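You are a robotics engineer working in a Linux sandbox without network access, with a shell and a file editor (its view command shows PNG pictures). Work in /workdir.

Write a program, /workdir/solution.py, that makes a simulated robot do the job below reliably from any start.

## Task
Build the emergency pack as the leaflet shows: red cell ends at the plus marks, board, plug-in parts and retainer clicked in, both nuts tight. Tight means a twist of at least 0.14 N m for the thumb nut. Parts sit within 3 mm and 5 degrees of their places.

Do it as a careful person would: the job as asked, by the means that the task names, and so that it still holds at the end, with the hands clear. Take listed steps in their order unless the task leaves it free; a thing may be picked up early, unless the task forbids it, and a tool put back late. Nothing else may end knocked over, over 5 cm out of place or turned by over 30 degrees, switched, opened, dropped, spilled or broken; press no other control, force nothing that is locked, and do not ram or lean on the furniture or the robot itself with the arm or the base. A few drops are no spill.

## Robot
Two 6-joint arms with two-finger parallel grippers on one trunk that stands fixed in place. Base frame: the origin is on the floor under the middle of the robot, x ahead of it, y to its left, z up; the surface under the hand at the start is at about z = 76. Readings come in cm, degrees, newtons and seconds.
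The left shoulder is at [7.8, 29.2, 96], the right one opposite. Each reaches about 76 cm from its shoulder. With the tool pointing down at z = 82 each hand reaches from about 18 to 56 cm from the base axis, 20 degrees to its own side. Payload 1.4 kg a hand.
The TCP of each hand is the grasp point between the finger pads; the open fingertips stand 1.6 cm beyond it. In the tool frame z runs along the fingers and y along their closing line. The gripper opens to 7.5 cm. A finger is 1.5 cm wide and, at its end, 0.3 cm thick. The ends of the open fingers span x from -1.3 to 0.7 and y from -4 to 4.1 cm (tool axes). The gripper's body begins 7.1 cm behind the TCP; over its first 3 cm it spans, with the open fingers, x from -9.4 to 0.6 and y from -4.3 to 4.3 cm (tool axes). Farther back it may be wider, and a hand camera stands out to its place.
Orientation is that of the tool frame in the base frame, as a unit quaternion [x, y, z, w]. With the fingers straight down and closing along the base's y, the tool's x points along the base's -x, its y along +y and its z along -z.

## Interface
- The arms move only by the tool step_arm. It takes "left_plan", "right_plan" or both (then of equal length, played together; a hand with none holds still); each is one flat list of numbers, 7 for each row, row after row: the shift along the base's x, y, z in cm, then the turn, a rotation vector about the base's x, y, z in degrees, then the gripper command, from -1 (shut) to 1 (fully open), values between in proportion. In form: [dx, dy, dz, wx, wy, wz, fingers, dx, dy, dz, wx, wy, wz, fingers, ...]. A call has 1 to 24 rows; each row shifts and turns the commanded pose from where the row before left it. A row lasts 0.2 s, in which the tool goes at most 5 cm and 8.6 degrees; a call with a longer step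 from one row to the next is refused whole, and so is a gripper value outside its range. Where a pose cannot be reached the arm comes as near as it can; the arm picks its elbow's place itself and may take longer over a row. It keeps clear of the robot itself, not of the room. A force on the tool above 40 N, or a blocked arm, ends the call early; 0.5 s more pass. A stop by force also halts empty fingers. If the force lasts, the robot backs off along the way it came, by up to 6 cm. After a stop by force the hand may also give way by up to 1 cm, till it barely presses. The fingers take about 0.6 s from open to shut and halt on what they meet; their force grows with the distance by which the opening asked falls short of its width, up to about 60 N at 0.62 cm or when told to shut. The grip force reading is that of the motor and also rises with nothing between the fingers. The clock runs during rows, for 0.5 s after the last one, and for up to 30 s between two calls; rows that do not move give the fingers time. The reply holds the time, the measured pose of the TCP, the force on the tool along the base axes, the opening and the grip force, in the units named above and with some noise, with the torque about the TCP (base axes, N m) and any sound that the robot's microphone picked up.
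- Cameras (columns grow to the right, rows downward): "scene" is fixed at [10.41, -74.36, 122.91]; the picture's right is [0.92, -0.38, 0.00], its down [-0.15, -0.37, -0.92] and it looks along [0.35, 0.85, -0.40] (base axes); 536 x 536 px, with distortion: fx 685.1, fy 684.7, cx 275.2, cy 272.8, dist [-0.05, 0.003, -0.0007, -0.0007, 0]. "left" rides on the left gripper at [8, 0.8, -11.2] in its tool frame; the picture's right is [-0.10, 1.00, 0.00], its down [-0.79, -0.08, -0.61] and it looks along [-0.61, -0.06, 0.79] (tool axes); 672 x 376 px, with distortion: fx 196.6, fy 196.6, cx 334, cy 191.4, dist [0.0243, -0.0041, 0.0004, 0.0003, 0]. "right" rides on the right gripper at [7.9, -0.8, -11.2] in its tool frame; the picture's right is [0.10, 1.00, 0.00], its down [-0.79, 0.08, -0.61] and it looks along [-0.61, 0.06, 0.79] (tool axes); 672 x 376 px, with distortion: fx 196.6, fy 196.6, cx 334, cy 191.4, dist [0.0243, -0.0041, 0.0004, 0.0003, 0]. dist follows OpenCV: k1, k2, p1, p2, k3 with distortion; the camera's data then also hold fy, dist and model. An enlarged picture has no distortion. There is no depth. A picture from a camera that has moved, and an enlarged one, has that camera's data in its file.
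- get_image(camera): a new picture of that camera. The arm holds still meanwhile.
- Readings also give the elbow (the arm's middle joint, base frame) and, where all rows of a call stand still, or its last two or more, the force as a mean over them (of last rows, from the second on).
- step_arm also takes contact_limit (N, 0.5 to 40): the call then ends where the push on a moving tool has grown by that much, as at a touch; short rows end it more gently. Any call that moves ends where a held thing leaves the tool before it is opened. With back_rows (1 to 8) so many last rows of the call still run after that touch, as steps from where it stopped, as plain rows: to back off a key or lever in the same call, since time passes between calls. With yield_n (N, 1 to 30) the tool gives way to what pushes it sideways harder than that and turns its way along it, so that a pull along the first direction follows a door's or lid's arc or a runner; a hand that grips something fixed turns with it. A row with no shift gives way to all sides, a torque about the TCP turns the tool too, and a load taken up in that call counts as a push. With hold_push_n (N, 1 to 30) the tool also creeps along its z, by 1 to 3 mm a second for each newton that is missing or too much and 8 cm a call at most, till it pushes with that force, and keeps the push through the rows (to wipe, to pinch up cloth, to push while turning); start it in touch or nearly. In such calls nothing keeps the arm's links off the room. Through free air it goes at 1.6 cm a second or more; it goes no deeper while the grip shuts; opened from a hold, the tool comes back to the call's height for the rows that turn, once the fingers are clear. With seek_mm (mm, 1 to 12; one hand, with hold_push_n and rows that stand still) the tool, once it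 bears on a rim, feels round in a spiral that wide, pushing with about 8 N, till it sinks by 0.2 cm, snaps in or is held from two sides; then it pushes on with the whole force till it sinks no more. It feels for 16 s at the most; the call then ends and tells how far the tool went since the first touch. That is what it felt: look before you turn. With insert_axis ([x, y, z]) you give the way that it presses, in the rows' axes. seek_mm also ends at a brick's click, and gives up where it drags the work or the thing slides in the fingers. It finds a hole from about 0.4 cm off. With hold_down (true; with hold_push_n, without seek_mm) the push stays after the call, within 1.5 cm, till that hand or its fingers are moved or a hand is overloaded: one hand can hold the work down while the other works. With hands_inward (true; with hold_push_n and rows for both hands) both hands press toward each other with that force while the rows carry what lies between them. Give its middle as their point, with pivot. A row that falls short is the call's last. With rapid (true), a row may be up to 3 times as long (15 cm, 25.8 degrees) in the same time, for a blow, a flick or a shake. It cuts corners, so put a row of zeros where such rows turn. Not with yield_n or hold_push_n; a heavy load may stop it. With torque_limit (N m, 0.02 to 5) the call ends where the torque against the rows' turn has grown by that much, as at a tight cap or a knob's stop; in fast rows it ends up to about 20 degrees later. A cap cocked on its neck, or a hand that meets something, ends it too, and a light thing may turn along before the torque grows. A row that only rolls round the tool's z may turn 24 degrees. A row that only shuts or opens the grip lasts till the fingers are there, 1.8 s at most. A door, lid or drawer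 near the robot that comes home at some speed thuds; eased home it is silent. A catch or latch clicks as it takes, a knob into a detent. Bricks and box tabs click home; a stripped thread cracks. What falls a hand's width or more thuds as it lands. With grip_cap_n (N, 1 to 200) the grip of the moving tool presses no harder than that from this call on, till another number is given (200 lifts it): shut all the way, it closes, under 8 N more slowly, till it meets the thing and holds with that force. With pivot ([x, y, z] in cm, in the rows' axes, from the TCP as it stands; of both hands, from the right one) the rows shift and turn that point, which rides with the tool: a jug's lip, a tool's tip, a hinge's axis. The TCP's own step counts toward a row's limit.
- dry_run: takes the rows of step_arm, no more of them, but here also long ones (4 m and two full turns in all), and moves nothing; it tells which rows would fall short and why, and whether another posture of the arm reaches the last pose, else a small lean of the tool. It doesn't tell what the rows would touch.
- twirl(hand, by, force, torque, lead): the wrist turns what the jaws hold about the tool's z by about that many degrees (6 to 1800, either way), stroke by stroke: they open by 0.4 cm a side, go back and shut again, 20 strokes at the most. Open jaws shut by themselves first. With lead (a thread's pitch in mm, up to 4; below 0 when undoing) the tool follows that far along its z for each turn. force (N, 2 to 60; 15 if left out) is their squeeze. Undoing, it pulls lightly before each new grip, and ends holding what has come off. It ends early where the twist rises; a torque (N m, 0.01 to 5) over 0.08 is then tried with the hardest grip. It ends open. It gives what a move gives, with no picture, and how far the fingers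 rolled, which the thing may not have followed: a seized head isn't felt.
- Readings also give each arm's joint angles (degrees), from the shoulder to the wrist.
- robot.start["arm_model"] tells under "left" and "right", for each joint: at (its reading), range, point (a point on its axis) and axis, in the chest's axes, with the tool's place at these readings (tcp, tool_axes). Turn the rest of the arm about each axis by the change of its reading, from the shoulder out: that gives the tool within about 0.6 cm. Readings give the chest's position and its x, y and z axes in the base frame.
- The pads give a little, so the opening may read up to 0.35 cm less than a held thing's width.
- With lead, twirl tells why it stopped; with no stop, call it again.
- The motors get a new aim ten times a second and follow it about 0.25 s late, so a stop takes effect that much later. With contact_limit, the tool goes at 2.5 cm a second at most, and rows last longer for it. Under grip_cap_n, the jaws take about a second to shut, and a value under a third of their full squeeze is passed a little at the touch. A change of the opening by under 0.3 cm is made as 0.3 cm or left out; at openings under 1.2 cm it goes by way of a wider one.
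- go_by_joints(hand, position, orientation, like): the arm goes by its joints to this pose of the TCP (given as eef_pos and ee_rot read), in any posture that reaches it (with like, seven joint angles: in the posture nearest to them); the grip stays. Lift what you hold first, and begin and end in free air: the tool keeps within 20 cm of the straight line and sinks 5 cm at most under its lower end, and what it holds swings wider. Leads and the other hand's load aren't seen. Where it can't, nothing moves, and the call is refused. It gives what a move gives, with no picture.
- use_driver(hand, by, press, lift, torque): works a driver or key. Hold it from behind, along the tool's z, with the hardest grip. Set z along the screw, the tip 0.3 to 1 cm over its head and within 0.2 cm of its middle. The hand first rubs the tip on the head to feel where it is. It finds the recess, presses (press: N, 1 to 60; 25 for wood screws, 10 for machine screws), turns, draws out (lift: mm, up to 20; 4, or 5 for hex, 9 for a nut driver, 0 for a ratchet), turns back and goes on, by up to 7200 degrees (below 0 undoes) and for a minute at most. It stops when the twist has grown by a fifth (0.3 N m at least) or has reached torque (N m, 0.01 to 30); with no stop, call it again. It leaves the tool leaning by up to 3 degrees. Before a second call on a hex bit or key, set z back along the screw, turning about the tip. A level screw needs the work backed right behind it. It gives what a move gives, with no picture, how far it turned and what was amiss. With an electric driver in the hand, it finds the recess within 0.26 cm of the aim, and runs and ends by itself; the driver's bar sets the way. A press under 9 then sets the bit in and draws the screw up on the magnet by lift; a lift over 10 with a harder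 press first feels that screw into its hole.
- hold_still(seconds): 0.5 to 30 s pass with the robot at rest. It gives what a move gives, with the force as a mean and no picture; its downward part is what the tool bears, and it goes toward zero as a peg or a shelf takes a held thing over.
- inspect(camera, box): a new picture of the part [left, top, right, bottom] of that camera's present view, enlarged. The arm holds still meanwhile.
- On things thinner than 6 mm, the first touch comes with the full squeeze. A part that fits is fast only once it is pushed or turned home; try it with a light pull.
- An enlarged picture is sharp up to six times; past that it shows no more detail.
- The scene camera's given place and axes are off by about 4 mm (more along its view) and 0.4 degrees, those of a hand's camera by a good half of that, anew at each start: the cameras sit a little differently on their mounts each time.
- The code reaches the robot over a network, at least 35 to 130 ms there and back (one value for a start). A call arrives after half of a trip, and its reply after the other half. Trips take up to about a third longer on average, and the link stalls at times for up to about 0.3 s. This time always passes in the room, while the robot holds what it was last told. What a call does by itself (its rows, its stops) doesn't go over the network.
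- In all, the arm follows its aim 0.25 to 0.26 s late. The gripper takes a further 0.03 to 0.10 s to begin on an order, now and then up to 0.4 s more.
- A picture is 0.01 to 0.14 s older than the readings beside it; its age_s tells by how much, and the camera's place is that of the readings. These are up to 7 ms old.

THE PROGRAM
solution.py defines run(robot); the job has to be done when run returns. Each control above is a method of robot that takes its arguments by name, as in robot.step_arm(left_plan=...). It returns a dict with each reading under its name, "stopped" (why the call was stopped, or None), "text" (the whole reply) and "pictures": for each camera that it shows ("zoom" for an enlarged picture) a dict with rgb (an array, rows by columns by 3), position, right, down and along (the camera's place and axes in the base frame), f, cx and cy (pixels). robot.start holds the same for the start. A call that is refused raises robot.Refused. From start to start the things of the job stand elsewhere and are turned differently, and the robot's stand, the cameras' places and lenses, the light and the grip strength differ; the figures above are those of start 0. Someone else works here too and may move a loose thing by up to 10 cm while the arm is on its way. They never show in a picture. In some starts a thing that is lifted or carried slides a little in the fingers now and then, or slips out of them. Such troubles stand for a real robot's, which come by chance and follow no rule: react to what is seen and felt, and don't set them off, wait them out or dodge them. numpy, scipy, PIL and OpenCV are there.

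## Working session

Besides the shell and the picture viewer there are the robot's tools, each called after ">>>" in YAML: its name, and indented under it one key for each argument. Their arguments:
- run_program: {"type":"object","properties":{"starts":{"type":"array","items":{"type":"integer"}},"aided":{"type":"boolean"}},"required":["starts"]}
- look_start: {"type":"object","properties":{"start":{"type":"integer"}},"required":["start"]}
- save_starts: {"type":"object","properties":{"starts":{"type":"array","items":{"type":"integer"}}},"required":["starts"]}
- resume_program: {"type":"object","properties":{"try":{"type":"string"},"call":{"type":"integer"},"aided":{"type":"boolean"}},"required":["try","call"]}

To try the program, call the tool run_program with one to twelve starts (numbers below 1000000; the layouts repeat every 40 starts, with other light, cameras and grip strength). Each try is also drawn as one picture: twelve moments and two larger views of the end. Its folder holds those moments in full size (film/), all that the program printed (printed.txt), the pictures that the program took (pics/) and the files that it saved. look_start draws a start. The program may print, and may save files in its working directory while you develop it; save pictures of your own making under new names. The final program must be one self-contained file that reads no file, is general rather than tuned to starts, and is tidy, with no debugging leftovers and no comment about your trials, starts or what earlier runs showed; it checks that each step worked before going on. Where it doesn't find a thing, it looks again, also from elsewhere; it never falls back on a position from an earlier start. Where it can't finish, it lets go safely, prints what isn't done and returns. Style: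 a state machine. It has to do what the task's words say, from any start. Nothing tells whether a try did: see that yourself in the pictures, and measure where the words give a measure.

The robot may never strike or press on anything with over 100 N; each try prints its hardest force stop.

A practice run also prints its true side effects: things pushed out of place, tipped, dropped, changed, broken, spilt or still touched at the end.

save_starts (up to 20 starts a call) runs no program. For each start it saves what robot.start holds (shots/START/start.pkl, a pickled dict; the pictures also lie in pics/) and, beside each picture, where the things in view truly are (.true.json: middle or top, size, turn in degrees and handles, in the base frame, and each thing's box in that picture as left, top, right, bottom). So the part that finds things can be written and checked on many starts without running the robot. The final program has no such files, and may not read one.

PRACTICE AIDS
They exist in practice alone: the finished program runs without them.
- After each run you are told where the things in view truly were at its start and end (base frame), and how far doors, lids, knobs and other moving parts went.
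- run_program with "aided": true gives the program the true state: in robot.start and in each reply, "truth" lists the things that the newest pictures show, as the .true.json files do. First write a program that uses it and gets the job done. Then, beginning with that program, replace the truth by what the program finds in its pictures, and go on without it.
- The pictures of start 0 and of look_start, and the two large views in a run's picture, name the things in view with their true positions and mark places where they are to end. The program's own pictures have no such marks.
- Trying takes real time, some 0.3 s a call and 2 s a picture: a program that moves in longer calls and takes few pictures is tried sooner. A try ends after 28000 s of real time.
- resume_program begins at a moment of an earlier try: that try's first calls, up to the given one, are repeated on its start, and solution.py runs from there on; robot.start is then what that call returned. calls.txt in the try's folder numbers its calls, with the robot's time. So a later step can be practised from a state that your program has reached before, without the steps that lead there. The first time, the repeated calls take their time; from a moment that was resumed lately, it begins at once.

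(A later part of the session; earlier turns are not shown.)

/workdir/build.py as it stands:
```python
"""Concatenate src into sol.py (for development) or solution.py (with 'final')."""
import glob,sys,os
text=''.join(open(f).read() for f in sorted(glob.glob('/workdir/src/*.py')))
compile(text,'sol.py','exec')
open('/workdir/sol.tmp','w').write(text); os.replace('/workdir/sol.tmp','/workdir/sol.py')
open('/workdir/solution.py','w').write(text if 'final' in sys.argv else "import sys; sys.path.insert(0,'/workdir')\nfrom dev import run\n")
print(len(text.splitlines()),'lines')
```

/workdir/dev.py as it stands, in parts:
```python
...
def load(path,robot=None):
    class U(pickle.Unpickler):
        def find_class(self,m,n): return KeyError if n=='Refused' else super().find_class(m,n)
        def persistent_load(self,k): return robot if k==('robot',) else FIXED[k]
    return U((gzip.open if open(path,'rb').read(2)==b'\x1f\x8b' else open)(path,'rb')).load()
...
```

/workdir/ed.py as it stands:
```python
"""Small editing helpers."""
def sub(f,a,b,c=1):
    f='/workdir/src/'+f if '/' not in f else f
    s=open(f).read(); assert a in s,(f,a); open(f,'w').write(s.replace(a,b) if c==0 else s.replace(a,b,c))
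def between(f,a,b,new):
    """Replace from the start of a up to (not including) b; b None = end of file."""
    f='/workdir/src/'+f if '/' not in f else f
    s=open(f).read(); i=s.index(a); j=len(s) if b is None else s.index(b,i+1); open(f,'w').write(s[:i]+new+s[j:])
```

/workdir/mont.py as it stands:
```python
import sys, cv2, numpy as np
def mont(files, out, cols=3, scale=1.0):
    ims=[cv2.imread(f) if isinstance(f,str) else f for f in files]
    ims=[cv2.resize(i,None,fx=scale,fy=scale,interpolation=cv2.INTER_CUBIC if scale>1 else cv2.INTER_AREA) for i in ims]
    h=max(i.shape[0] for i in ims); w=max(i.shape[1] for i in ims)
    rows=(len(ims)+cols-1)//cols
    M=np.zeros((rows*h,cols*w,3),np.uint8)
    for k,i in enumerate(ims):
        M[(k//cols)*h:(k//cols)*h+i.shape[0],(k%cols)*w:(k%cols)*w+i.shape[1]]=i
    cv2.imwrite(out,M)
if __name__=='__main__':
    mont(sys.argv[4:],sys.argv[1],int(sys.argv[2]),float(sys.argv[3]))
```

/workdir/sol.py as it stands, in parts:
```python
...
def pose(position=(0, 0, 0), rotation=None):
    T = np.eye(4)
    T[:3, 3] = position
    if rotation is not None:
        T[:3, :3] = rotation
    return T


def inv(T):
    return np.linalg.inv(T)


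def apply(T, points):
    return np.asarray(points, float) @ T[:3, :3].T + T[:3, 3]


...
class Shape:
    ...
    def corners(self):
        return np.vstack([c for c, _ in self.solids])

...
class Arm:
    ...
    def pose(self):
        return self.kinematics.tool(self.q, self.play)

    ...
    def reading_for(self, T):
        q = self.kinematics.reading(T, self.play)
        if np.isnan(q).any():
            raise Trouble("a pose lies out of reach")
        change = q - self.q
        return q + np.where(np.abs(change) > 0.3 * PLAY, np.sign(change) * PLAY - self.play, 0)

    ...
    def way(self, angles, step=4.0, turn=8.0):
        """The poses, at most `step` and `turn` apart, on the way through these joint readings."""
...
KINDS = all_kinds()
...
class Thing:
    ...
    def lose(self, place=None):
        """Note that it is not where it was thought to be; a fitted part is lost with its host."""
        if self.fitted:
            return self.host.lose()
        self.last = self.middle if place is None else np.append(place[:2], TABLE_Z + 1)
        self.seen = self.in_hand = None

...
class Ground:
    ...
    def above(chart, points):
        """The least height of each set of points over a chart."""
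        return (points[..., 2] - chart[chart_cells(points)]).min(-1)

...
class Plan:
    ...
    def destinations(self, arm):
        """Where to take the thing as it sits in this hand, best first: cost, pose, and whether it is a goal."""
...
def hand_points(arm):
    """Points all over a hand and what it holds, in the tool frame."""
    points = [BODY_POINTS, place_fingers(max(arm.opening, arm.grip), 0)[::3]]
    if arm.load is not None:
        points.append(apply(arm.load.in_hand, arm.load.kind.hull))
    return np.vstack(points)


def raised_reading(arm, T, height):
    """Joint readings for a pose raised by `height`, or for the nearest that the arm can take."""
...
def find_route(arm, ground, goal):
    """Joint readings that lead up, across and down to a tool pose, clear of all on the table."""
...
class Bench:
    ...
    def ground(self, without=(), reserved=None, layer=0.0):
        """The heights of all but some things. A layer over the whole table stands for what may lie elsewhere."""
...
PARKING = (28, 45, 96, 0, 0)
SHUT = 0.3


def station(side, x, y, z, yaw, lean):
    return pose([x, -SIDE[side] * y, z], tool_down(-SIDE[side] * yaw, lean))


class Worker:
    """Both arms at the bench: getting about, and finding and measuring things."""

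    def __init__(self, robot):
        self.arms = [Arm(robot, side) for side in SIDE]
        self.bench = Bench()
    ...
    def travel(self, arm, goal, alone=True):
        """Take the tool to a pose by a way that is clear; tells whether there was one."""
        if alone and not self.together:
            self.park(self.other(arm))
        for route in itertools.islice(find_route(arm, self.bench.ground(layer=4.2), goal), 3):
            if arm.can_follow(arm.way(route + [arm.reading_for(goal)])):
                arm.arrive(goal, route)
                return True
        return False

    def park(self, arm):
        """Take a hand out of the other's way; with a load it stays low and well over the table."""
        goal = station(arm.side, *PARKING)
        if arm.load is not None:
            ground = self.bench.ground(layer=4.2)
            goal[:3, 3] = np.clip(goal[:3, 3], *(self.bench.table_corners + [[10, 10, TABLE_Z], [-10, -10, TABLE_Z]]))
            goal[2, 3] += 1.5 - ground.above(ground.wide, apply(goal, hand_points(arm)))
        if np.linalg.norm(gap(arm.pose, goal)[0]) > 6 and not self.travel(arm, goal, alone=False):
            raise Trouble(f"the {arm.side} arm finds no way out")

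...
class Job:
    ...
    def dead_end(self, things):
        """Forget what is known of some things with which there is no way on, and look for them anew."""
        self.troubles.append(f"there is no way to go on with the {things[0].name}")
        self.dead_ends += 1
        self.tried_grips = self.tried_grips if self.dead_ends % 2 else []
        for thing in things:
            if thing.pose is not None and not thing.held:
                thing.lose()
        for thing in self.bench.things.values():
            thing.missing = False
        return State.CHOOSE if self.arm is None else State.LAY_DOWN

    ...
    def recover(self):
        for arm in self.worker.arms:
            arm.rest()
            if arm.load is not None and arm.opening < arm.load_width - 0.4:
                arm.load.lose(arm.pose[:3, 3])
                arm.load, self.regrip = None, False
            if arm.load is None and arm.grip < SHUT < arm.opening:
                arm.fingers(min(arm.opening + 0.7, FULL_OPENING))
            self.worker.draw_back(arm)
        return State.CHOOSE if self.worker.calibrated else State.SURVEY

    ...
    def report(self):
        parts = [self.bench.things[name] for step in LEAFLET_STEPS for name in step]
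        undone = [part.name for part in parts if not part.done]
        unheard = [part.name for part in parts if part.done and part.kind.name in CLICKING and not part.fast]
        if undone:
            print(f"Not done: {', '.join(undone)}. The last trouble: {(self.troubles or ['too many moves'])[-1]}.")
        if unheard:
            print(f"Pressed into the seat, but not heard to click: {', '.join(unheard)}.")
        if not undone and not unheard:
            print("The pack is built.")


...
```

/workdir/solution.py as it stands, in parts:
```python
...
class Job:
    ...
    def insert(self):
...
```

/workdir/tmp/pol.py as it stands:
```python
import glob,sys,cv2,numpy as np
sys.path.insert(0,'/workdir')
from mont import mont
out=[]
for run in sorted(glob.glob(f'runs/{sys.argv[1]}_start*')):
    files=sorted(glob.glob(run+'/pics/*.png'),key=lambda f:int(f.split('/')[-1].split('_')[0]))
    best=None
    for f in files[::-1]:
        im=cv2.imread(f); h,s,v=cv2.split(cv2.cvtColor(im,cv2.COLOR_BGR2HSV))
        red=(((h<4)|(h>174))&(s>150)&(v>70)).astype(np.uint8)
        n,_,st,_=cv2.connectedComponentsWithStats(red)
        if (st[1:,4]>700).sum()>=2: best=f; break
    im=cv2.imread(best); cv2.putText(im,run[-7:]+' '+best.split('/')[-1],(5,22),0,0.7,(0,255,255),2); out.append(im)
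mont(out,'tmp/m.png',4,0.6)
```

```bash
cd /workdir && cat > tmp/e.py <<'E'
from ed import *
sub('src/k_robot.py','''SHUT = 0.3


def station(''','''SHUT = 0.3


def unseen_height(arm):
    """How high things may stand unseen on a hand's way.

    A nut rolls far if it falls, so it is carried low: by then only flat things lie about.
    """
    return 1.7 if arm.load is not None and arm.load.kind.name == "nut" else 4.2


def station(''')
sub('src/k_robot.py','self.bench.ground(layer=4.2), goal)','self.bench.ground(layer=unseen_height(arm)), goal)')
sub('src/k_robot.py','ground = self.bench.ground(layer=4.2)','ground = self.bench.ground(layer=unseen_height(arm))')
sub('src/m_job.py','''        self.troubles.append(f"there is no way to go on with the {things[0].name}")
''','''        name = things[0].name
        self.troubles.append(f"the {name} was not found" if things[0].missing else f"the {name} could not be moved on")
''')
sub('src/m_job.py','''                arm.load.lose(arm.pose[:3, 3])
''','''                self.troubles[-1] = f"the {arm.load.name} slipped out of the fingers"
                arm.load.lose(arm.pose[:3, 3])
''')
sub('src/m_job.py','''        if undone:
            print(f"Not done: {', '.join(undone)}. The last trouble: {(self.troubles or ['too many moves'])[-1]}.")
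''','''        if self.troubles:
            print(f"Troubles on the way: {'; '.join(dict.fromkeys(self.troubles))}.")
        if undone:
            print(f"Not done: {', '.join(undone)}.")
''')
E
PYTHONPATH=. python3 tmp/e.py && python3 build.py && cat > tmp/t.py <<'E'
from dev import *
import sol,glob
for k in ('block','rest','nut','cover','case'): print(k, np.ptp(sol.KINDS[k].corners[:,2]).round(2))
fs=[f for f in sorted(glob.glob('runs/040_start17[0-9]/st/*CARRY*.pkl'))]
print(len(fs))
n=0
for f in fs:
    job=load(f)
    job=job[0] if isinstance(job,tuple) else job
    if job.thing.kind.name!='nut': continue
    arm,th,w=job.arm,job.thing,job.worker
    d=job.plan.destinations(arm)
    if not d: continue
    _,place,final=d[0]
    tool=place@sol.inv(th.in_hand)
    g=w.bench.ground()
    h=max(4.2 if final else 2.0,0.6-g.above(g.wide,sol.apply(tool,sol.hand_points(arm))))
    goal=arm.kinematics.tool(sol.raised_reading(arm,tool,h),arm.play)
    out=[]
    for layer in (4.2,1.7):
        r=next(sol.find_route(arm,w.bench.ground(layer=layer),goal),None)
        qs=[arm.q]+r+[arm.reading_for(goal)]
        P=np.array([sol.apply(arm.kinematics.tool(q,arm.play)@th.in_hand,th.kind.centre) for a,b in zip(qs,qs[1:]) for q in np.linspace(a,b,20)])
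        L=np.linalg.norm(np.diff(P,axis=0),axis=1)
        out.append(f'len {L.sum():.0f} mean h {((P[1:,2]-76.6)*L).sum()/L.sum():.1f} max {P[:,2].max()-76.6:.1f}')
    print(f[9:17],th.name,final,out)
E
./py tmp/t.py 2>&1 | tail -40
```

```text
3154 lines
block 1.2
rest 1.7
nut 1.3
cover 2.6
case 4.95
263
start170 nut 1 True ['len 12 mean h 6.4 max 8.1', 'len 10 mean h 5.9 max 8.1']
start170 nut 2 False ['len 48 mean h 5.8 max 6.4', 'len 43 mean h 3.4 max 3.7']
start170 nut 2 True ['len 16 mean h 7.1 max 8.5', 'len 15 mean h 6.2 max 8.2']
start171 nut 1 True ['len 24 mean h 7.0 max 8.2', 'len 22 mean h 5.9 max 8.1']
start171 nut 2 True ['len 34 mean h 7.3 max 8.4', 'len 32 mean h 6.4 max 8.2']
start171 nut 2 True ['len 10 mean h 7.4 max 8.2', 'len 10 mean h 7.4 max 8.2']
start172 nut 1 True ['len 22 mean h 6.8 max 8.1', 'len 20 mean h 5.8 max 8.1']
start172 nut 2 True ['len 38 mean h 7.4 max 8.4', 'len 39 mean h 7.9 max 9.7']
start173 nut 1 True ['len 12 mean h 6.4 max 8.2', 'len 11 mean h 5.7 max 8.2']
start173 nut 2 False ['len 60 mean h 5.4 max 5.6', 'len 55 mean h 3.0 max 3.1']
start173 nut 2 True ['len 12 mean h 6.2 max 8.1', 'len 13 mean h 6.7 max 9.6']
start175 nut 1 True ['len 13 mean h 6.4 max 8.2', 'len 12 mean h 5.7 max 8.2']
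start175 nut 2 True ['len 36 mean h 7.7 max 8.7', 'len 40 mean h 9.5 max 11.4']
start175 nut 2 True ['len 10 mean h 7.5 max 8.2', 'len 10 mean h 7.5 max 8.2']
start176 nut 1 True ['len 11 mean h 6.3 max 8.2', 'len 9 mean h 5.7 max 8.2']
start176 nut 2 False ['len 66 mean h 7.3 max 8.5', 'len 65 mean h 7.0 max 8.1']
start176 nut 2 True ['len 18 mean h 6.7 max 8.2', 'len 16 mean h 5.9 max 8.2']
start177 nut 1 True ['len 29 mean h 7.5 max 8.5', 'len 27 mean h 6.2 max 8.2']
start177 nut 1 True ['len 10 mean h 7.4 max 8.1', 'len 10 mean h 7.4 max 8.1']
start177 nut 2 False ['len 27 mean h 5.9 max 6.9', 'len 22 mean h 3.7 max 4.2']
start177 nut 2 True ['len 26 mean h 6.8 max 8.2', 'len 24 mean h 6.0 max 8.2']
start177 nut 2 True ['len 10 mean h 7.3 max 8.1', 'len 10 mean h 7.3 max 8.1']
start178 nut 1 True ['len 24 mean h 6.8 max 8.2', 'len 22 mean h 6.0 max 8.2']
start178 nut 2 False ['len 23 mean h 5.4 max 6.1', 'len 18 mean h 3.2 max 3.4']
start178 nut 2 True ['len 26 mean h 7.6 max 8.7', 'len 24 mean h 6.8 max 8.2']
start179 nut 1 True ['len 20 mean h 6.8 max 8.2', 'len 18 mean h 6.2 max 8.2']
start179 nut 2 False ['len 29 mean h 5.4 max 6.0', 'len 24 mean h 3.2 max 3.3']
start179 nut 2 True ['len 25 mean h 7.6 max 8.7', 'len 23 mean h 6.8 max 8.2']
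```

```bash
cd /workdir && cat > tmp/e.py <<'E'
from ed import *
sub('src/m_job.py','''        name = things[0].name
        self.troubles.append(f"the {name} was not found" if things[0].missing else f"the {name} could not be moved on")
''','''        trouble = "was not found" if things[0].missing else "could not be taken straight to its place"
        self.troubles.append(f"the {things[0].name} {trouble}")
''')
E
PYTHONPATH=. python3 tmp/e.py && python3 build.py final && awk 'length>120' solution.py | wc -l && diff final_v2.py solution.py; python3 -c "import ast;ast.parse(open('solution.py').read())"; cp solution.py final_v3.py
```

```text
3154 lines
0
2145a2146,2153
> def unseen_height(arm):
>     """How high things may stand unseen on a hand's way.
> 
>     A nut rolls far if it falls, so it is carried low: by then only flat things lie about.
>     """
>     return 1.7 if arm.load is not None and arm.load.kind.name == "nut" else 4.2
> 
> 
2171c2179
<         for route in itertools.islice(find_route(arm, self.bench.ground(layer=4.2), goal), 3):
---
>         for route in itertools.islice(find_route(arm, self.bench.ground(layer=unseen_height(arm)), goal), 3):
2181c2189
<             ground = self.bench.ground(layer=4.2)
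---
>             ground = self.bench.ground(layer=unseen_height(arm))
2913c2921,2922
<         self.troubles.append(f"there is no way to go on with the {things[0].name}")
---
>         trouble = "was not found" if things[0].missing else "could not be taken straight to its place"
>         self.troubles.append(f"the {things[0].name} {trouble}")
3092a3102
>                 self.troubles[-1] = f"the {arm.load.name} slipped out of the fingers"
3130a3141,3142
>         if self.troubles:
>             print(f"Troubles on the way: {'; '.join(dict.fromkeys(self.troubles))}.")
3132c3144
<             print(f"Not done: {', '.join(undone)}. The last trouble: {(self.troubles or ['too many moves'])[-1]}.")
---
>             print(f"Not done: {', '.join(undone)}.")
```

>>> run_program:
  starts: [302,311,312,313,315,316,317,318,280,285,289,293]
  aided: false

```text
start 302: the program ran to its end; ended at 1991 s after 1594 calls; force stops 0; side effects: none; picture: runs/042_start302/film.png
truly, at the start (base frame, cm): pack case middle [42.0, 2.0, 78.5], turned -94.0 degrees; battery cell middle [41.3, -16.2, 76.7], turned 134.0 degrees; battery cell middle [48.5, -24.5, 76.7], turned 160.0 degrees; battery cell middle [27.0, -31.1, 76.7], turned -172.0 degrees; pack cover middle [31.3, 5.0, 77.3], turned -88.0 degrees; control board middle [54.1, -26.9, 77.0], turned 110.0 degrees; fuse carrier middle [54.9, 29.0, 76.5], turned -22.0 degrees; current selector middle [52.8, 20.6, 76.6], turned -30.0 degrees; test button middle [49.8, 16.6, 76.5], turned 153.0 degrees; lamp terminal middle [27.9, 29.8, 76.5], turned 86.0 degrees; mains terminal middle [52.9, 10.0, 76.5], turned 2.0 degrees; cell retainer middle [45.5, 27.1, 78.0], turned -114.0 degrees; thumb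 nut middle [32.2, -16.0, 76.6], turned -121.0 degrees; thumb nut middle [32.9, -28.9, 76.6], turned 30.0 degrees; cell rest middle [41.0, -25.0, 76.8], turned -90.0 degrees; kitting block middle [41.6, 32.0, 76.6], turned -97.0 degrees
truly, at the end (base frame, cm): pack case middle [42.7, 2.6, 78.5], turned -94.0 degrees; battery cell middle [43.0, 7.3, 77.2], turned -94.0 degrees; battery cell middle [43.2, 10.1, 77.2], turned -94.0 degrees; battery cell middle [43.3, 12.9, 77.2], turned -94.0 degrees; pack cover middle [42.7, 2.5, 78.7], turned -94.0 degrees; control board middle [42.4, -1.8, 77.7], turned -94.0 degrees; current selector middle [42.6, 1.8, 77.9], turned -94.0 degrees; test button middle [42.2, -3.8, 78.6], turned 86.0 degrees; lamp terminal middle [42.1, -5.8, 77.9], turned -94.0 degrees; mains terminal middle [41.9, -7.8, 77.9], turned 86.0 degrees; cell retainer middle [43.2, 10.1, 77.8], turned -93.0 degrees; thumb nut middle [43.6, 15.2, 80.6], turned 39.0 degrees; thumb nut middle [41.8, -10.1, 80.6], turned -134.0 degrees; kitting block middle [41.6, 32.0, 76.6], turned -97.0 degrees; cell rest middle [41.0, -25.0, 76.8], turned -90.0 degrees
Troubles on the way: the cell 3 has been moved.
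The pack is built.

start 311: the program ran to its end; ended at 2148 s after 1740 calls; force stops 0; side effects: none; picture: runs/042_start311/film.png
truly, at the start (base frame, cm): pack case middle [59.3, 11.5, 78.5], turned 80.0 degrees; battery cell middle [45.0, -9.4, 76.7], turned -142.0 degrees; battery cell middle [45.8, -19.4, 77.5], turned -95.0 degrees; battery cell middle [44.5, -30.8, 76.7], turned -160.0 degrees; pack cover middle [36.0, 9.5, 77.3], turned -88.0 degrees; control board middle [59.6, -18.5, 77.0], turned 81.0 degrees; fuse carrier middle [48.2, 24.6, 76.5], turned 61.0 degrees; current selector middle [38.9, 40.8, 76.6], turned 150.0 degrees; test button middle [51.2, 5.5, 76.5], turned -99.0 degrees; lamp terminal middle [49.2, 43.0, 77.1], turned 95.0 degrees; mains terminal middle [62.4, 32.8, 76.5], turned 87.0 degrees; cell retainer middle [40.2, 30.2, 76.9], turned -91.0 degrees; thumb nut middle [36.6, -8.1, 76.6], turned 90.0 degrees; thumb nut middle [34.7, -23.0, 76.6], turned -45.0 degrees; cell rest middle [45.8, -19.4, 76.8], turned -95.0 degrees; kitting block middle [52.0, 39.6, 76.6], turned -89.0 degrees
truly, at the end (base frame, cm): pack case middle [33.6, 12.5, 78.5], turned 86.0 degrees; battery cell middle [32.8, 2.2, 77.2], turned -94.0 degrees; battery cell middle [33.2, 7.8, 77.2], turned 86.0 degrees; battery cell middle [33.0, 5.0, 77.2], turned 86.0 degrees; pack cover middle [33.5, 12.6, 78.7], turned 86.0 degrees; control board middle [33.9, 16.9, 77.7], turned 86.0 degrees; fuse carrier middle [33.5, 11.1, 77.9], turned -94.0 degrees; current selector middle [33.6, 13.3, 77.9], turned -94.0 degrees; test button middle [34.0, 18.9, 78.6], turned 176.0 degrees; lamp terminal middle [34.2, 20.9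, 77.9], turned -94.0 degrees; cell retainer middle [33.0, 5.0, 77.8], turned -94.0 degrees; thumb nut middle [34.5, 25.1, 80.6], turned -78.0 degrees; thumb nut middle [32.6, -0.2, 80.6], turned -130.0 degrees; kitting block middle [52.0, 39.6, 76.6], turned -89.0 degrees; cell rest middle [45.8, -19.4, 76.8], turned -95.0 degrees
The pack is built.

start 312: the program ran to its end; ended at 2398 s after 1986 calls; force stops 0; side effects: none; picture: runs/042_start312/film.png
truly, at the start (base frame, cm): pack case middle [38.2, -1.0, 78.5], turned 101.0 degrees; battery cell middle [29.8, -25.7, 77.3], turned -89.0 degrees; battery cell middle [41.0, -39.5, 76.7], turned -173.0 degrees; battery cell middle [30.6, -37.5, 76.7], turned 128.0 degrees; pack cover middle [21.9, -0.5, 77.3], turned -97.0 degrees; control board middle [41.6, -25.3, 77.0], turned -73.0 degrees; fuse carrier middle [48.4, 21.8, 76.5], turned -154.0 degrees; current selector middle [22.8, 30.7, 76.6], turned 91.0 degrees; test button middle [33.3, 41.5, 76.5], turned -47.0 degrees; lamp terminal middle [46.2, 16.2, 76.5], turned 5.0 degrees; mains terminal middle [27.5, 18.2, 77.0], turned -175.0 degrees; cell retainer middle [28.0, 24.9, 77.5], turned -106.0 degrees; thumb nut middle [32.0, -18.1, 76.6], turned 107.0 degrees; thumb nut middle [19.3, -20.9, 76.6], turned -128.0 degrees; kitting block middle [34.2, 26.5, 76.6], turned -85.0 degrees; cell rest middle [32.2, -27.7, 76.8], turned -92.0 degrees
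truly, at the end (base frame, cm): pack case middle [38.6, -1.7, 78.5], turned 98.0 degrees; battery cell middle [39.2, -6.4, 77.2], turned 98.0 degrees; battery cell middle [39.9, -11.9, 77.2], turned 98.0 degrees; battery cell middle [39.6, -9.1, 77.2], turned -81.0 degrees; pack cover middle [38.5, -1.7, 78.7], turned 98.0 degrees; control board middle [37.9, 2.7, 77.7], turned 98.0 degrees; current selector middle [38.5, -0.9, 77.9], turned -80.0 degrees; test button middle [37.6, 4.6, 78.6], turned 98.0 degrees; lamp terminal middle [37.3, 6.6, 77.9], turned 98.0 degrees; mains terminal middle [37.0, 8.6, 77.9], turned -82.0 degrees; cell retainer middle [39.6, -9.1, 77.8], turned -82.0 degrees; thumb nut middle [36.7, 10.9, 80.6], turned -148.0 degrees; thumb nut middle [40.4, -14.3, 80.6], turned -35.0 degrees; cell rest middle [32.0, -27.5, 76.8], turned -92.0 degrees; kitting block middle [34.3, 26.5, 76.6], turned -84.0 degrees
Troubles on the way: the fuse slipped out of the fingers; the fingers did not close on the mains; the retainer is not where it was.
The pack is built.

start 313: the program ran to its end; ended at 2524 s after 2138 calls; force stops 0; side effects: none; picture: runs/042_start313/film.png
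truly, at the start (base frame, cm): pack case middle [54.0, 2.4, 78.5], turned -83.0 degrees; battery cell middle [44.3, -17.9, 76.7], turned -68.0 degrees; battery cell middle [34.5, -26.8, 76.7], turned -55.0 degrees; battery cell middle [45.9, -34.5, 77.1], turned 166.0 degrees; pack cover middle [37.0, 2.2, 77.3], turned -55.0 degrees; control board middle [59.6, -27.6, 77.0], turned -85.0 degrees; fuse carrier middle [43.4, 35.1, 77.1], turned 161.0 degrees; current selector middle [61.6, -5.3, 76.6], turned -9.0 degrees; test button middle [51.7, 22.8, 76.8], turned -103.0 degrees; lamp terminal middle [61.3, 26.6, 76.5], turned 93.0 degrees; mains terminal middle [33.4, 19.0, 76.5], turned 135.0 degrees; cell retainer middle [44.7, 27.9, 77.5], turned 37.0 degrees; thumb nut middle [45.8, -15.0, 76.6], turned -5.0 degrees; thumb nut middle [37.5, -16.9, 76.6], turned -28.0 degrees; cell rest middle [48.3, -26.9, 76.8], turned -105.0 degrees; kitting block middle [49.3, 34.4, 76.6], turned -94.0 degrees
truly, at the end (base frame, cm): pack case middle [32.1, -3.0, 78.5], turned -92.0 degrees; battery cell middle [32.3, 1.7, 77.2], turned 88.0 degrees; battery cell middle [32.5, 7.3, 77.2], turned -92.0 degrees; battery cell middle [32.4, 4.5, 77.2], turned -92.0 degrees; pack cover middle [32.1, -3.0, 78.7], turned -93.0 degrees; control board middle [31.9, -7.4, 77.7], turned -92.0 degrees; fuse carrier middle [32.1, -1.6, 77.9], turned 87.0 degrees; test button middle [31.8, -9.4, 78.6], turned 177.0 degrees; lamp terminal middle [31.7, -11.4, 77.9], turned 87.0 degrees; mains terminal middle [31.7, -13.4, 77.9], turned 88.0 degrees; cell retainer middle [32.4, 4.5, 77.8], turned -92.0 degrees; thumb nut middle [32.6, 9.7, 80.6], turned -91.0 degrees; thumb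 nut middle [31.6, -15.7, 80.6], turned 162.0 degrees; kitting block middle [49.3, 34.4, 76.6], turned -94.0 degrees; cell rest middle [48.4, -26.8, 76.8], turned -106.0 degrees
Troubles on the way: the cover slipped out of the fingers; the cell 1 slipped out of the fingers; the retainer slipped out of the fingers.
The pack is built.

start 315: the program ran to its end; ended at 1957 s after 1702 calls; force stops 0; side effects: none; picture: runs/042_start315/film.png
truly, at the start (base frame, cm): pack case middle [43.6, 4.7, 78.5], turned 71.0 degrees; battery cell middle [33.9, -23.2, 77.5], turned -86.0 degrees; battery cell middle [39.3, -37.3, 76.7], turned 138.0 degrees; battery cell middle [28.4, -28.1, 76.7], turned 168.0 degrees; pack cover middle [24.0, 2.0, 77.3], turned -83.0 degrees; control board middle [47.5, -18.6, 77.0], turned 105.0 degrees; fuse carrier middle [52.9, 35.2, 76.5], turned -17.0 degrees; current selector middle [54.2, 12.4, 76.6], turned 40.0 degrees; test button middle [28.3, 27.3, 76.5], turned 79.0 degrees; lamp terminal middle [28.4, 40.0, 76.5], turned -12.0 degrees; mains terminal middle [32.7, 17.7, 76.5], turned -92.0 degrees; cell retainer middle [34.5, 26.7, 77.5], turned 96.0 degrees; thumb nut middle [24.9, -16.1, 76.6], turned -89.0 degrees; thumb nut middle [23.3, -29.1, 76.6], turned 87.0 degrees; cell rest middle [34.2, -27.2, 76.8], turned -86.0 degrees; kitting block middle [40.0, 31.0, 76.6], turned -90.0 degrees
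truly, at the end (base frame, cm): pack case middle [44.0, 4.0, 78.5], turned 67.0 degrees; battery cell middle [42.3, -0.4, 77.2], turned 67.0 degrees; battery cell middle [40.1, -5.5, 77.2], turned -113.0 degrees; pack cover middle [44.0, 3.9, 78.7], turned 67.0 degrees; control board middle [45.7, 8.0, 77.7], turned 67.0 degrees; current selector middle [44.3, 4.7, 77.9], turned -113.0 degrees; test button middle [46.5, 9.9, 78.6], turned -24.0 degrees; lamp terminal middle [47.3, 11.7, 77.9], turned -112.0 degrees; mains terminal middle [48.1, 13.6, 77.9], turned 68.0 degrees; cell retainer middle [41.1, -3.0, 77.8], turned 67.0 degrees; thumb nut middle [48.9, 15.7, 80.6], turned -102.0 degrees; thumb nut middle [39.1, -7.7, 80.6], turned -103.0 degrees; kitting block middle [39.8, 31.1, 76.6], turned -91.0 degrees; cell rest middle [34.2, -27.1, 76.8], turned -86.0 degrees
Troubles on the way: the retainer is not where it was.
The pack is built.

start 316: the program ran to its end; ended at 2064 s after 1762 calls; force stops 0; side effects: none; picture: runs/042_start316/film.png
truly, at the start (base frame, cm): pack case middle [45.8, 6.7, 78.5], turned 90.0 degrees; battery cell middle [31.5, -11.6, 76.7], turned -117.0 degrees; battery cell middle [41.0, -20.0, 77.5], turned -90.0 degrees; battery cell middle [31.7, -22.3, 76.7], turned 33.0 degrees; pack cover middle [31.2, 6.9, 77.3], turned -90.0 degrees; control board middle [51.4, -20.2, 77.0], turned 63.0 degrees; fuse carrier middle [38.0, 18.6, 76.5], turned -27.0 degrees; current selector middle [41.5, 29.8, 77.2], turned 65.0 degrees; test button middle [30.3, 24.2, 76.5], turned 76.0 degrees; lamp terminal middle [52.9, 35.7, 77.1], turned -7.0 degrees; mains terminal middle [57.3, 39.6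, 76.5], turned -156.0 degrees; cell retainer middle [39.6, 38.2, 77.5], turned -64.0 degrees; thumb nut middle [38.8, -1.1, 76.6], turned -160.0 degrees; thumb nut middle [35.0, -16.9, 76.6], turned 180.0 degrees; cell rest middle [41.0, -20.0, 76.8], turned -90.0 degrees; kitting block middle [45.9, 35.3, 76.6], turned -89.0 degrees
truly, at the end (base frame, cm): pack case middle [42.2, 5.7, 78.5], turned 84.0 degrees; battery cell middle [41.5, -1.8, 77.2], turned 84.0 degrees; battery cell middle [41.8, 1.1, 77.2], turned 84.0 degrees; battery cell middle [41.3, -4.5, 77.2], turned 84.0 degrees; pack cover middle [42.3, 5.8, 78.7], turned 84.0 degrees; control board middle [42.6, 10.1, 77.7], turned 85.0 degrees; fuse carrier middle [42.1, 4.3, 77.9], turned -95.0 degrees; current selector middle [42.3, 6.5, 77.9], turned -95.0 degrees; test button middle [42.8, 12.1, 78.6], turned -95.0 degrees; cell retainer middle [41.5, -1.7, 77.8], turned 85.0 degrees; thumb nut middle [41.0, -6.9, 80.6], turned 11.0 degrees; thumb nut middle [43.5, 18.4, 80.6], turned -19.0 degrees; kitting block middle [45.9, 35.3, 76.6], turned -89.0 degrees; cell rest middle [41.0, -20.0, 76.8], turned -90.0 degrees
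The pack is built.

start 317: the program ran to its end; ended at 2254 s after 1828 calls; force stops 0; side effects: none; picture: runs/042_start317/film.png
truly, at the start (base frame, cm): pack case middle [49.4, 8.5, 78.5], turned -94.0 degrees; battery cell middle [39.9, -6.0, 76.7], turned -178.0 degrees; battery cell middle [46.0, -20.0, 77.5], turned -90.0 degrees; battery cell middle [52.8, -29.9, 76.7], turned -103.0 degrees; pack cover middle [33.5, 18.5, 77.3], turned 74.0 degrees; control board middle [61.6, -17.2, 77.0], turned -125.0 degrees; fuse carrier middle [64.5, 46.0, 76.5], turned 141.0 degrees; current selector middle [57.2, 12.4, 76.6], turned 37.0 degrees; test button middle [59.1, 20.4, 76.5], turned -39.0 degrees; lamp terminal middle [58.6, 7.7, 76.5], turned -77.0 degrees; mains terminal middle [42.8, 25.8, 76.5], turned 3.0 degrees; cell retainer middle [52.9, 37.4, 77.5], turned -14.0 degrees; thumb nut middle [35.9, -9.1, 76.6], turned -157.0 degrees; thumb nut middle [35.3, -20.0, 76.6], turned 12.0 degrees; kitting block middle [49.4, 38.8, 76.6], turned -91.0 degrees; cell rest middle [46.0, -20.0, 76.8], turned -90.0 degrees
truly, at the end (base frame, cm): pack case middle [44.3, 13.9, 78.5], turned -129.0 degrees; battery cell middle [50.8, 21.9, 77.2], turned -129.0 degrees; battery cell middle [49.0, 19.7, 77.2], turned -129.0 degrees; battery cell middle [47.3, 17.5, 77.2], turned -129.0 degrees; pack cover middle [44.3, 13.7, 78.7], turned -129.0 degrees; control board middle [41.5, 10.4, 77.7], turned -129.0 degrees; current selector middle [43.8, 13.2, 77.9], turned 51.0 degrees; test button middle [40.3, 8.9, 78.6], turned 49.0 degrees; mains terminal middle [37.8, 5.8, 77.9], turned -130.0 degrees; cell retainer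 middle [49.0, 19.7, 77.8], turned -129.0 degrees; thumb nut middle [36.3, 4.0, 80.6], turned 11.0 degrees; thumb nut middle [52.3, 23.8, 80.6], turned 59.0 degrees; kitting block middle [49.4, 38.8, 76.6], turned -91.0 degrees; cell rest middle [46.0, -20.1, 76.8], turned -90.0 degrees
The pack is built.

start 318: the program ran to its end; ended at 2092 s after 1828 calls; force stops 0; side effects: none; picture: runs/042_start318/film.png
truly, at the start (base frame, cm): pack case middle [38.4, 13.4, 78.5], turned -96.0 degrees; battery cell middle [39.8, -3.8, 76.7], turned -92.0 degrees; battery cell middle [42.5, -9.1, 76.7], turned -65.0 degrees; battery cell middle [29.0, -20.2, 76.7], turned 170.0 degrees; pack cover middle [24.4, 11.5, 77.3], turned -92.0 degrees; control board middle [52.4, -16.0, 77.0], turned -78.0 degrees; fuse carrier middle [32.1, 48.5, 77.1], turned 160.0 degrees; current selector middle [36.6, 58.3, 76.6], turned -51.0 degrees; test button middle [24.2, 27.7, 76.5], turned -179.0 degrees; lamp terminal middle [54.0, 43.5, 76.5], turned 120.0 degrees; mains terminal middle [46.5, 14.9, 76.5], turned 93.0 degrees; cell retainer middle [29.6, 40.5, 77.4], turned 157.0 degrees; thumb nut middle [28.6, -8.0, 76.6], turned -7.0 degrees; thumb nut middle [28.3, -14.0, 76.6], turned -160.0 degrees; cell rest middle [36.0, -15.0, 76.8], turned -90.0 degrees; kitting block middle [37.6, 41.4, 76.6], turned -102.0 degrees
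truly, at the end (base frame, cm): pack case middle [38.7, 14.2, 78.5], turned -98.0 degrees; battery cell middle [40.3, 24.3, 77.2], turned -98.0 degrees; battery cell middle [39.9, 21.5, 77.2], turned -98.0 degrees; battery cell middle [39.5, 18.8, 77.2], turned -98.0 degrees; pack cover middle [38.8, 14.0, 78.7], turned -98.0 degrees; control board middle [38.1, 9.8, 77.7], turned -98.0 degrees; fuse carrier middle [38.9, 15.5, 77.9], turned -98.0 degrees; current selector middle [38.6, 13.4, 77.9], turned 81.0 degrees; test button middle [37.8, 7.8, 78.6], turned 83.0 degrees; lamp terminal middle [37.5, 5.8, 77.9], turned -99.0 degrees; mains terminal middle [37.2, 3.9, 77.9], turned -98.0 degrees; cell retainer middle [39.8, 21.6, 77.8], turned 82.0 degrees; thumb nut middle [36.9, 1.6, 80.6], turned 179.0 degrees; thumb nut middle [40.6, 26.7, 80.6], turned -97.0 degrees; kitting block middle [37.5, 41.3, 76.6], turned -102.0 degrees; cell rest middle [36.0, -15.0, 76.8], turned -90.0 degrees
Troubles on the way: the fuse slipped out of the fingers.
The pack is built.

start 280: the program ran to its end; ended at 2086 s after 1691 calls; force stops 0; side effects: none; picture: runs/042_start280/film.png
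truly, at the start (base frame, cm): pack case middle [39.2, 5.8, 78.5], turned -90.0 degrees; battery cell middle [28.8, -13.8, 77.0], turned -136.0 degrees; battery cell middle [32.8, -20.2, 77.3], turned 76.0 degrees; battery cell middle [47.4, -28.1, 76.7], turned -54.0 degrees; pack cover middle [23.3, 9.3, 77.3], turned 94.0 degrees; control board middle [51.4, -9.4, 77.0], turned 81.0 degrees; fuse carrier middle [46.2, 42.2, 77.1], turned -42.0 degrees; current selector middle [24.9, 32.3, 76.6], turned 60.0 degrees; test button middle [51.8, 4.7, 76.5], turned -12.0 degrees; lamp terminal middle [30.6, 19.8, 76.5], turned -35.0 degrees; mains terminal middle [29.5, 31.7, 76.5], turned -156.0 degrees; cell retainer middle [38.3, 32.8, 77.5], turned 163.0 degrees; thumb nut middle [31.4, -0.1, 76.6], turned -91.0 degrees; thumb nut middle [22.3, -11.1, 76.6], turned -122.0 degrees; cell rest middle [29.9, -22.1, 76.8], turned -81.0 degrees; kitting block middle [43.8, 35.4, 76.6], turned -117.0 degrees
truly, at the end (base frame, cm): pack case middle [40.3, 6.4, 78.5], turned -92.0 degrees; battery cell middle [40.6, 16.7, 77.2], turned -92.0 degrees; battery cell middle [40.5, 11.1, 77.2], turned -92.0 degrees; battery cell middle [40.6, 13.9, 77.2], turned -92.0 degrees; pack cover middle [40.3, 6.4, 78.7], turned -92.0 degrees; control board middle [40.2, 2.0, 77.7], turned -92.0 degrees; fuse carrier middle [40.4, 7.8, 77.9], turned -92.0 degrees; current selector middle [40.3, 5.6, 77.9], turned 87.0 degrees; test button middle [40.1, 0.0, 78.6], turned -93.0 degrees; lamp terminal middle [40.0, -2.0, 77.9], turned 88.0 degrees; mains terminal middle [39.9, -4.0, 77.9], turned 88.0 degrees; cell retainer middle [40.6, 13.9, 77.8], turned -92.0 degrees; thumb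 nut middle [39.9, -6.3, 80.6], turned 94.0 degrees; thumb nut middle [40.8, 19.1, 80.6], turned 143.0 degrees; kitting block middle [44.3, 35.6, 76.6], turned -116.0 degrees; cell rest middle [29.9, -22.1, 76.8], turned -81.0 degrees
Troubles on the way: the retainer is not where it was.
The pack is built.

start 285: the program ran to its end; ended at 2339 s after 1988 calls; force stops 0; side effects: none; picture: runs/042_start285/film.png
truly, at the start (base frame, cm): pack case middle [48.5, 2.2, 78.5], turned -86.0 degrees; battery cell middle [47.7, -18.0, 77.5], turned -92.0 degrees; battery cell middle [47.5, -22.0, 77.5], turned -92.0 degrees; battery cell middle [37.7, -33.7, 76.7], turned 81.0 degrees; pack cover middle [34.9, 7.6, 77.3], turned -110.0 degrees; control board middle [69.3, -15.4, 77.0], turned -142.0 degrees; fuse carrier middle [57.6, 24.1, 76.5], turned 89.0 degrees; current selector middle [50.2, 20.6, 76.6], turned -123.0 degrees; test button middle [45.5, 41.5, 77.1], turned 141.0 degrees; lamp terminal middle [32.5, 37.1, 76.5], turned 158.0 degrees; mains terminal middle [63.0, -1.4, 76.5], turned -152.0 degrees; cell retainer middle [45.5, 29.0, 77.4], turned -33.0 degrees; thumb nut middle [34.8, -13.9, 76.6], turned -166.0 degrees; thumb nut middle [35.6, -27.6, 76.6], turned 109.0 degrees; cell rest middle [47.5, -22.0, 76.8], turned -92.0 degrees; kitting block middle [51.1, 40.6, 76.6], turned -94.0 degrees
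truly, at the end (base frame, cm): pack case middle [43.5, 4.2, 78.5], turned -117.0 degrees; battery cell middle [48.3, 13.3, 77.2], turned -117.0 degrees; battery cell middle [45.7, 8.3, 77.2], turned -118.0 degrees; battery cell middle [47.0, 10.8, 77.2], turned -118.0 degrees; pack cover middle [43.6, 4.0, 78.7], turned -117.0 degrees; fuse carrier middle [44.2, 5.4, 77.9], turned 62.0 degrees; current selector middle [43.2, 3.5, 77.9], turned -118.0 degrees; test button middle [40.6, -1.5, 78.6], turned 61.0 degrees; lamp terminal middle [39.6, -3.3, 77.9], turned 62.0 degrees; cell retainer middle [47.0, 10.8, 77.8], turned 62.0 degrees; thumb nut middle [37.7, -7.1, 80.6], turned 42.0 degrees; thumb nut middle [49.3, 15.5, 80.6], turned 118.0 degrees; kitting block middle [50.4, 40.2, 76.6], turned -97.0 degrees; cell rest middle [47.5, -21.8, 76.8], turned -92.0 degrees
Troubles on the way: the retainer could not be taken straight to its place.
The pack is built.

start 289: the program ran to its end; ended at 2046 s after 1774 calls; force stops 0; side effects: none; picture: runs/042_start289/film.png
truly, at the start (base frame, cm): pack case middle [52.5, 4.6, 78.5], turned -97.0 degrees; battery cell middle [53.2, -20.1, 77.5], turned -87.0 degrees; battery cell middle [39.7, -33.9, 76.7], turned -169.0 degrees; battery cell middle [46.6, -13.5, 76.7], turned -86.0 degrees; pack cover middle [39.6, 5.5, 77.3], turned -85.0 degrees; control board middle [66.0, -13.0, 77.0], turned -96.0 degrees; fuse carrier middle [59.1, 50.7, 76.5], turned -27.0 degrees; current selector middle [61.7, 17.6, 76.6], turned -78.0 degrees; test button middle [68.7, 0.0, 76.5], turned 73.0 degrees; lamp terminal middle [43.8, 23.7, 76.5], turned 34.0 degrees; mains terminal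 middle [59.4, 21.7, 76.5], turned 8.0 degrees; cell retainer middle [44.2, 30.3, 76.9], turned -139.0 degrees; thumb nut middle [38.6, -13.8, 76.6], turned 102.0 degrees; thumb nut middle [36.1, -19.5, 76.6], turned 6.0 degrees; kitting block middle [55.0, 36.0, 76.6], turned -90.0 degrees; cell rest middle [53.5, -24.2, 76.8], turned -87.0 degrees
truly, at the end (base frame, cm): pack case middle [38.2, 6.4, 78.5], turned -90.0 degrees; battery cell middle [38.2, 11.2, 77.2], turned -90.0 degrees; battery cell middle [38.3, 16.7, 77.2], turned -90.0 degrees; battery cell middle [38.3, 13.9, 77.2], turned -90.0 degrees; pack cover middle [38.2, 6.4, 78.7], turned -91.0 degrees; control board middle [38.2, 2.0, 77.7], turned -90.0 degrees; fuse carrier middle [38.2, 7.8, 77.9], turned 90.0 degrees; current selector middle [38.2, 5.6, 77.9], turned 90.0 degrees; test button middle [38.2, 0.0, 78.6], turned 91.0 degrees; lamp terminal middle [38.2, -2.0, 77.9], turned 89.0 degrees; mains terminal middle [38.1, -4.0, 77.9], turned -90.0 degrees; cell retainer middle [38.2, 13.9, 77.8], turned -90.0 degrees; thumb nut middle [38.3, 19.1, 80.6], turned -106.0 degrees; thumb nut middle [38.1, -6.3, 80.6], turned -158.0 degrees; kitting block middle [55.0, 36.0, 76.6], turned -90.0 degrees; cell rest middle [53.5, -24.2, 76.8], turned -87.0 degrees
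Troubles on the way: the button could not be taken straight to its place.
The pack is built.

start 293: the program ran to its end; ended at 2083 s after 1698 calls; force stops 0; side effects: none; picture: runs/042_start293/film.png
truly, at the start (base frame, cm): pack case middle [60.6, -6.2, 78.5], turned -79.0 degrees; battery cell middle [53.3, -26.3, 76.7], turned 1.0 degrees; battery cell middle [59.4, -29.6, 76.7], turned 27.0 degrees; battery cell middle [55.1, -38.5, 76.7], turned 164.0 degrees; pack cover middle [39.8, -10.3, 77.3], turned -73.0 degrees; control board middle [66.3, -33.3, 77.0], turned -83.0 degrees; fuse carrier middle [36.5, 30.5, 76.5], turned -61.0 degrees; current selector middle [67.1, 16.3, 76.6], turned -29.0 degrees; test button middle [41.4, 12.2, 76.5], turned -62.0 degrees; lamp terminal middle [66.6, 36.3, 76.5], turned -13.0 degrees; mains terminal middle [54.7, 30.4, 77.1], turned 83.0 degrees; cell retainer middle [49.1, 12.3, 77.5], turned 130.0 degrees; thumb nut middle [39.5, -30.8, 76.6], turned -149.0 degrees; thumb nut middle [48.1, -45.4, 76.6], turned -53.0 degrees; cell rest middle [49.1, -33.6, 76.8], turned -91.0 degrees; kitting block middle [55.0, 21.0, 76.6], turned -90.0 degrees
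truly, at the end (base frame, cm): pack case middle [41.3, -9.6, 78.5], turned -81.0 degrees; battery cell middle [40.1, -2.2, 77.2], turned -81.0 degrees; battery cell middle [40.6, -4.9, 77.2], turned -81.0 degrees; battery cell middle [39.7, 0.6, 77.2], turned -81.0 degrees; pack cover middle [41.3, -9.7, 78.7], turned -82.0 degrees; control board middle [41.9, -13.9, 77.7], turned -82.0 degrees; fuse carrier middle [41.1, -8.2, 77.9], turned 98.0 degrees; test button middle [42.2, -15.9, 78.6], turned 99.0 degrees; lamp terminal middle [42.5, -17.9, 77.9], turned 98.0 degrees; mains terminal middle [42.8, -19.9, 77.9], turned -82.0 degrees; cell retainer middle [40.1, -2.2, 77.8], turned 99.0 degrees; thumb nut middle [43.1, -22.1, 80.6], turned 38.0 degrees; thumb nut middle [39.4, 3.0, 80.6], turned 143.0 degrees; cell rest middle [49.1, -33.6, 76.8], turned -91.0 degrees; kitting block middle [55.0, 21.0, 76.6], turned -90.0 degrees
The pack is built.
```

```bash
cd /workdir && cmp solution.py final_v3.py && cmp solution.py runs/042_start293/solution.py && echo same; grep -n -A14 -E "^def (cover|case)_" src/c_models.py | cut -c1-140; python3 tmp/pol.py 042; cp tmp/m.png tmp/pol42.png; python3 - <<'E'
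import glob,sys,cv2,numpy as np
sys.path.insert(0,'/workdir')
from mont import mont
out=[]
for run in sorted(glob.glob('runs/042_start*')):
    f=sorted(glob.glob(run+'/film/*.png'))[-1]
    im=cv2.imread(f); im=cv2.resize(im,(400,400),interpolation=cv2.INTER_AREA); cv2.putText(im,run[-8:],(5,22),0,0.7,(0,255,255),2); out.append(im)
mont(out,'tmp/end42.png',4,1.0)
E
```

```text
same
36:def case_shape():
37-    shape = Shape().frame(0, 0, 13.79, 2.69, 0.21, 0, 1.3, 0.2, 0.095, 0.11)
38-    shape.box(-14, 14, -2.9, 2.9, 0, 0.2, edges=False)
39-    for k in (-1, 1):
40-        add_stud(shape.cylinder(k * POST_X, 0, 0.55, 0.2, POST_TOP), k * POST_X, POST_TOP, STUD_TOP)
41-        section = [(7.04, 0.2), (7.35, 0.2), (7.35, 1.19), (7.2, 1.19), (7.04, 0.99)]
42-        shape.prism(*[[[BOARD_X + k * u, y, z] for u, z in section] for y in (-2.6, 2.6)])
43-        shape.box(BOARD_X - 7.04, BOARD_X + 7.04, *sorted((k * 1.9, k * 2.6)), 0.2, BOARD_Z)
44-        shape.frame(CELL_BAY_X + k * CELL_PITCH / 2, 0, 0.31, 0.71, 0.116, 0.2, 0.8, 0.2, 0.095, 0.11)
45-    for x in CELL_XS:
46-        add_clips(shape, x, 0.2, 0.4)
47-        arm = np.array([[0.14, 0.14, 0], [0.59, 0.14, 0], [0.59, -0.14, 0]])
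48-        shape.outline(np.vstack([arm @ rz(90 * k) for k in range(4)]) + [x, 0.82, 0.2])
49-    return shape
50-
--
79:def cover_shape():
80-    shape = Shape().block(0, 0, 14, 2.9, 0, 2.6)
81-    for x, radius in ((-POST_X, 0.32), (POST_X, 0.32), (6.4, 0.67)):
82-        shape.outline(circle(x, 0, radius, 2.6))
83-    return shape.outline(rectangle(*LABEL_ENDS, 0.67, 2.3, 2.6))
84-
85-
86-def nut_shape():
87-    shape = Shape().cylinder(0, 0, 0.7, 0, 0.36, head=False).cylinder(0, 0, 1.08, 0.36, 1.3)
88-    shape.round_from = 0.0
89-    return shape.outline(circle(0, 0, 0.26, 1.3, 12))
90-
91-
92-def cell_shape():
93-    """A cell lies along its y, with the red end and its nub at +y."""
```

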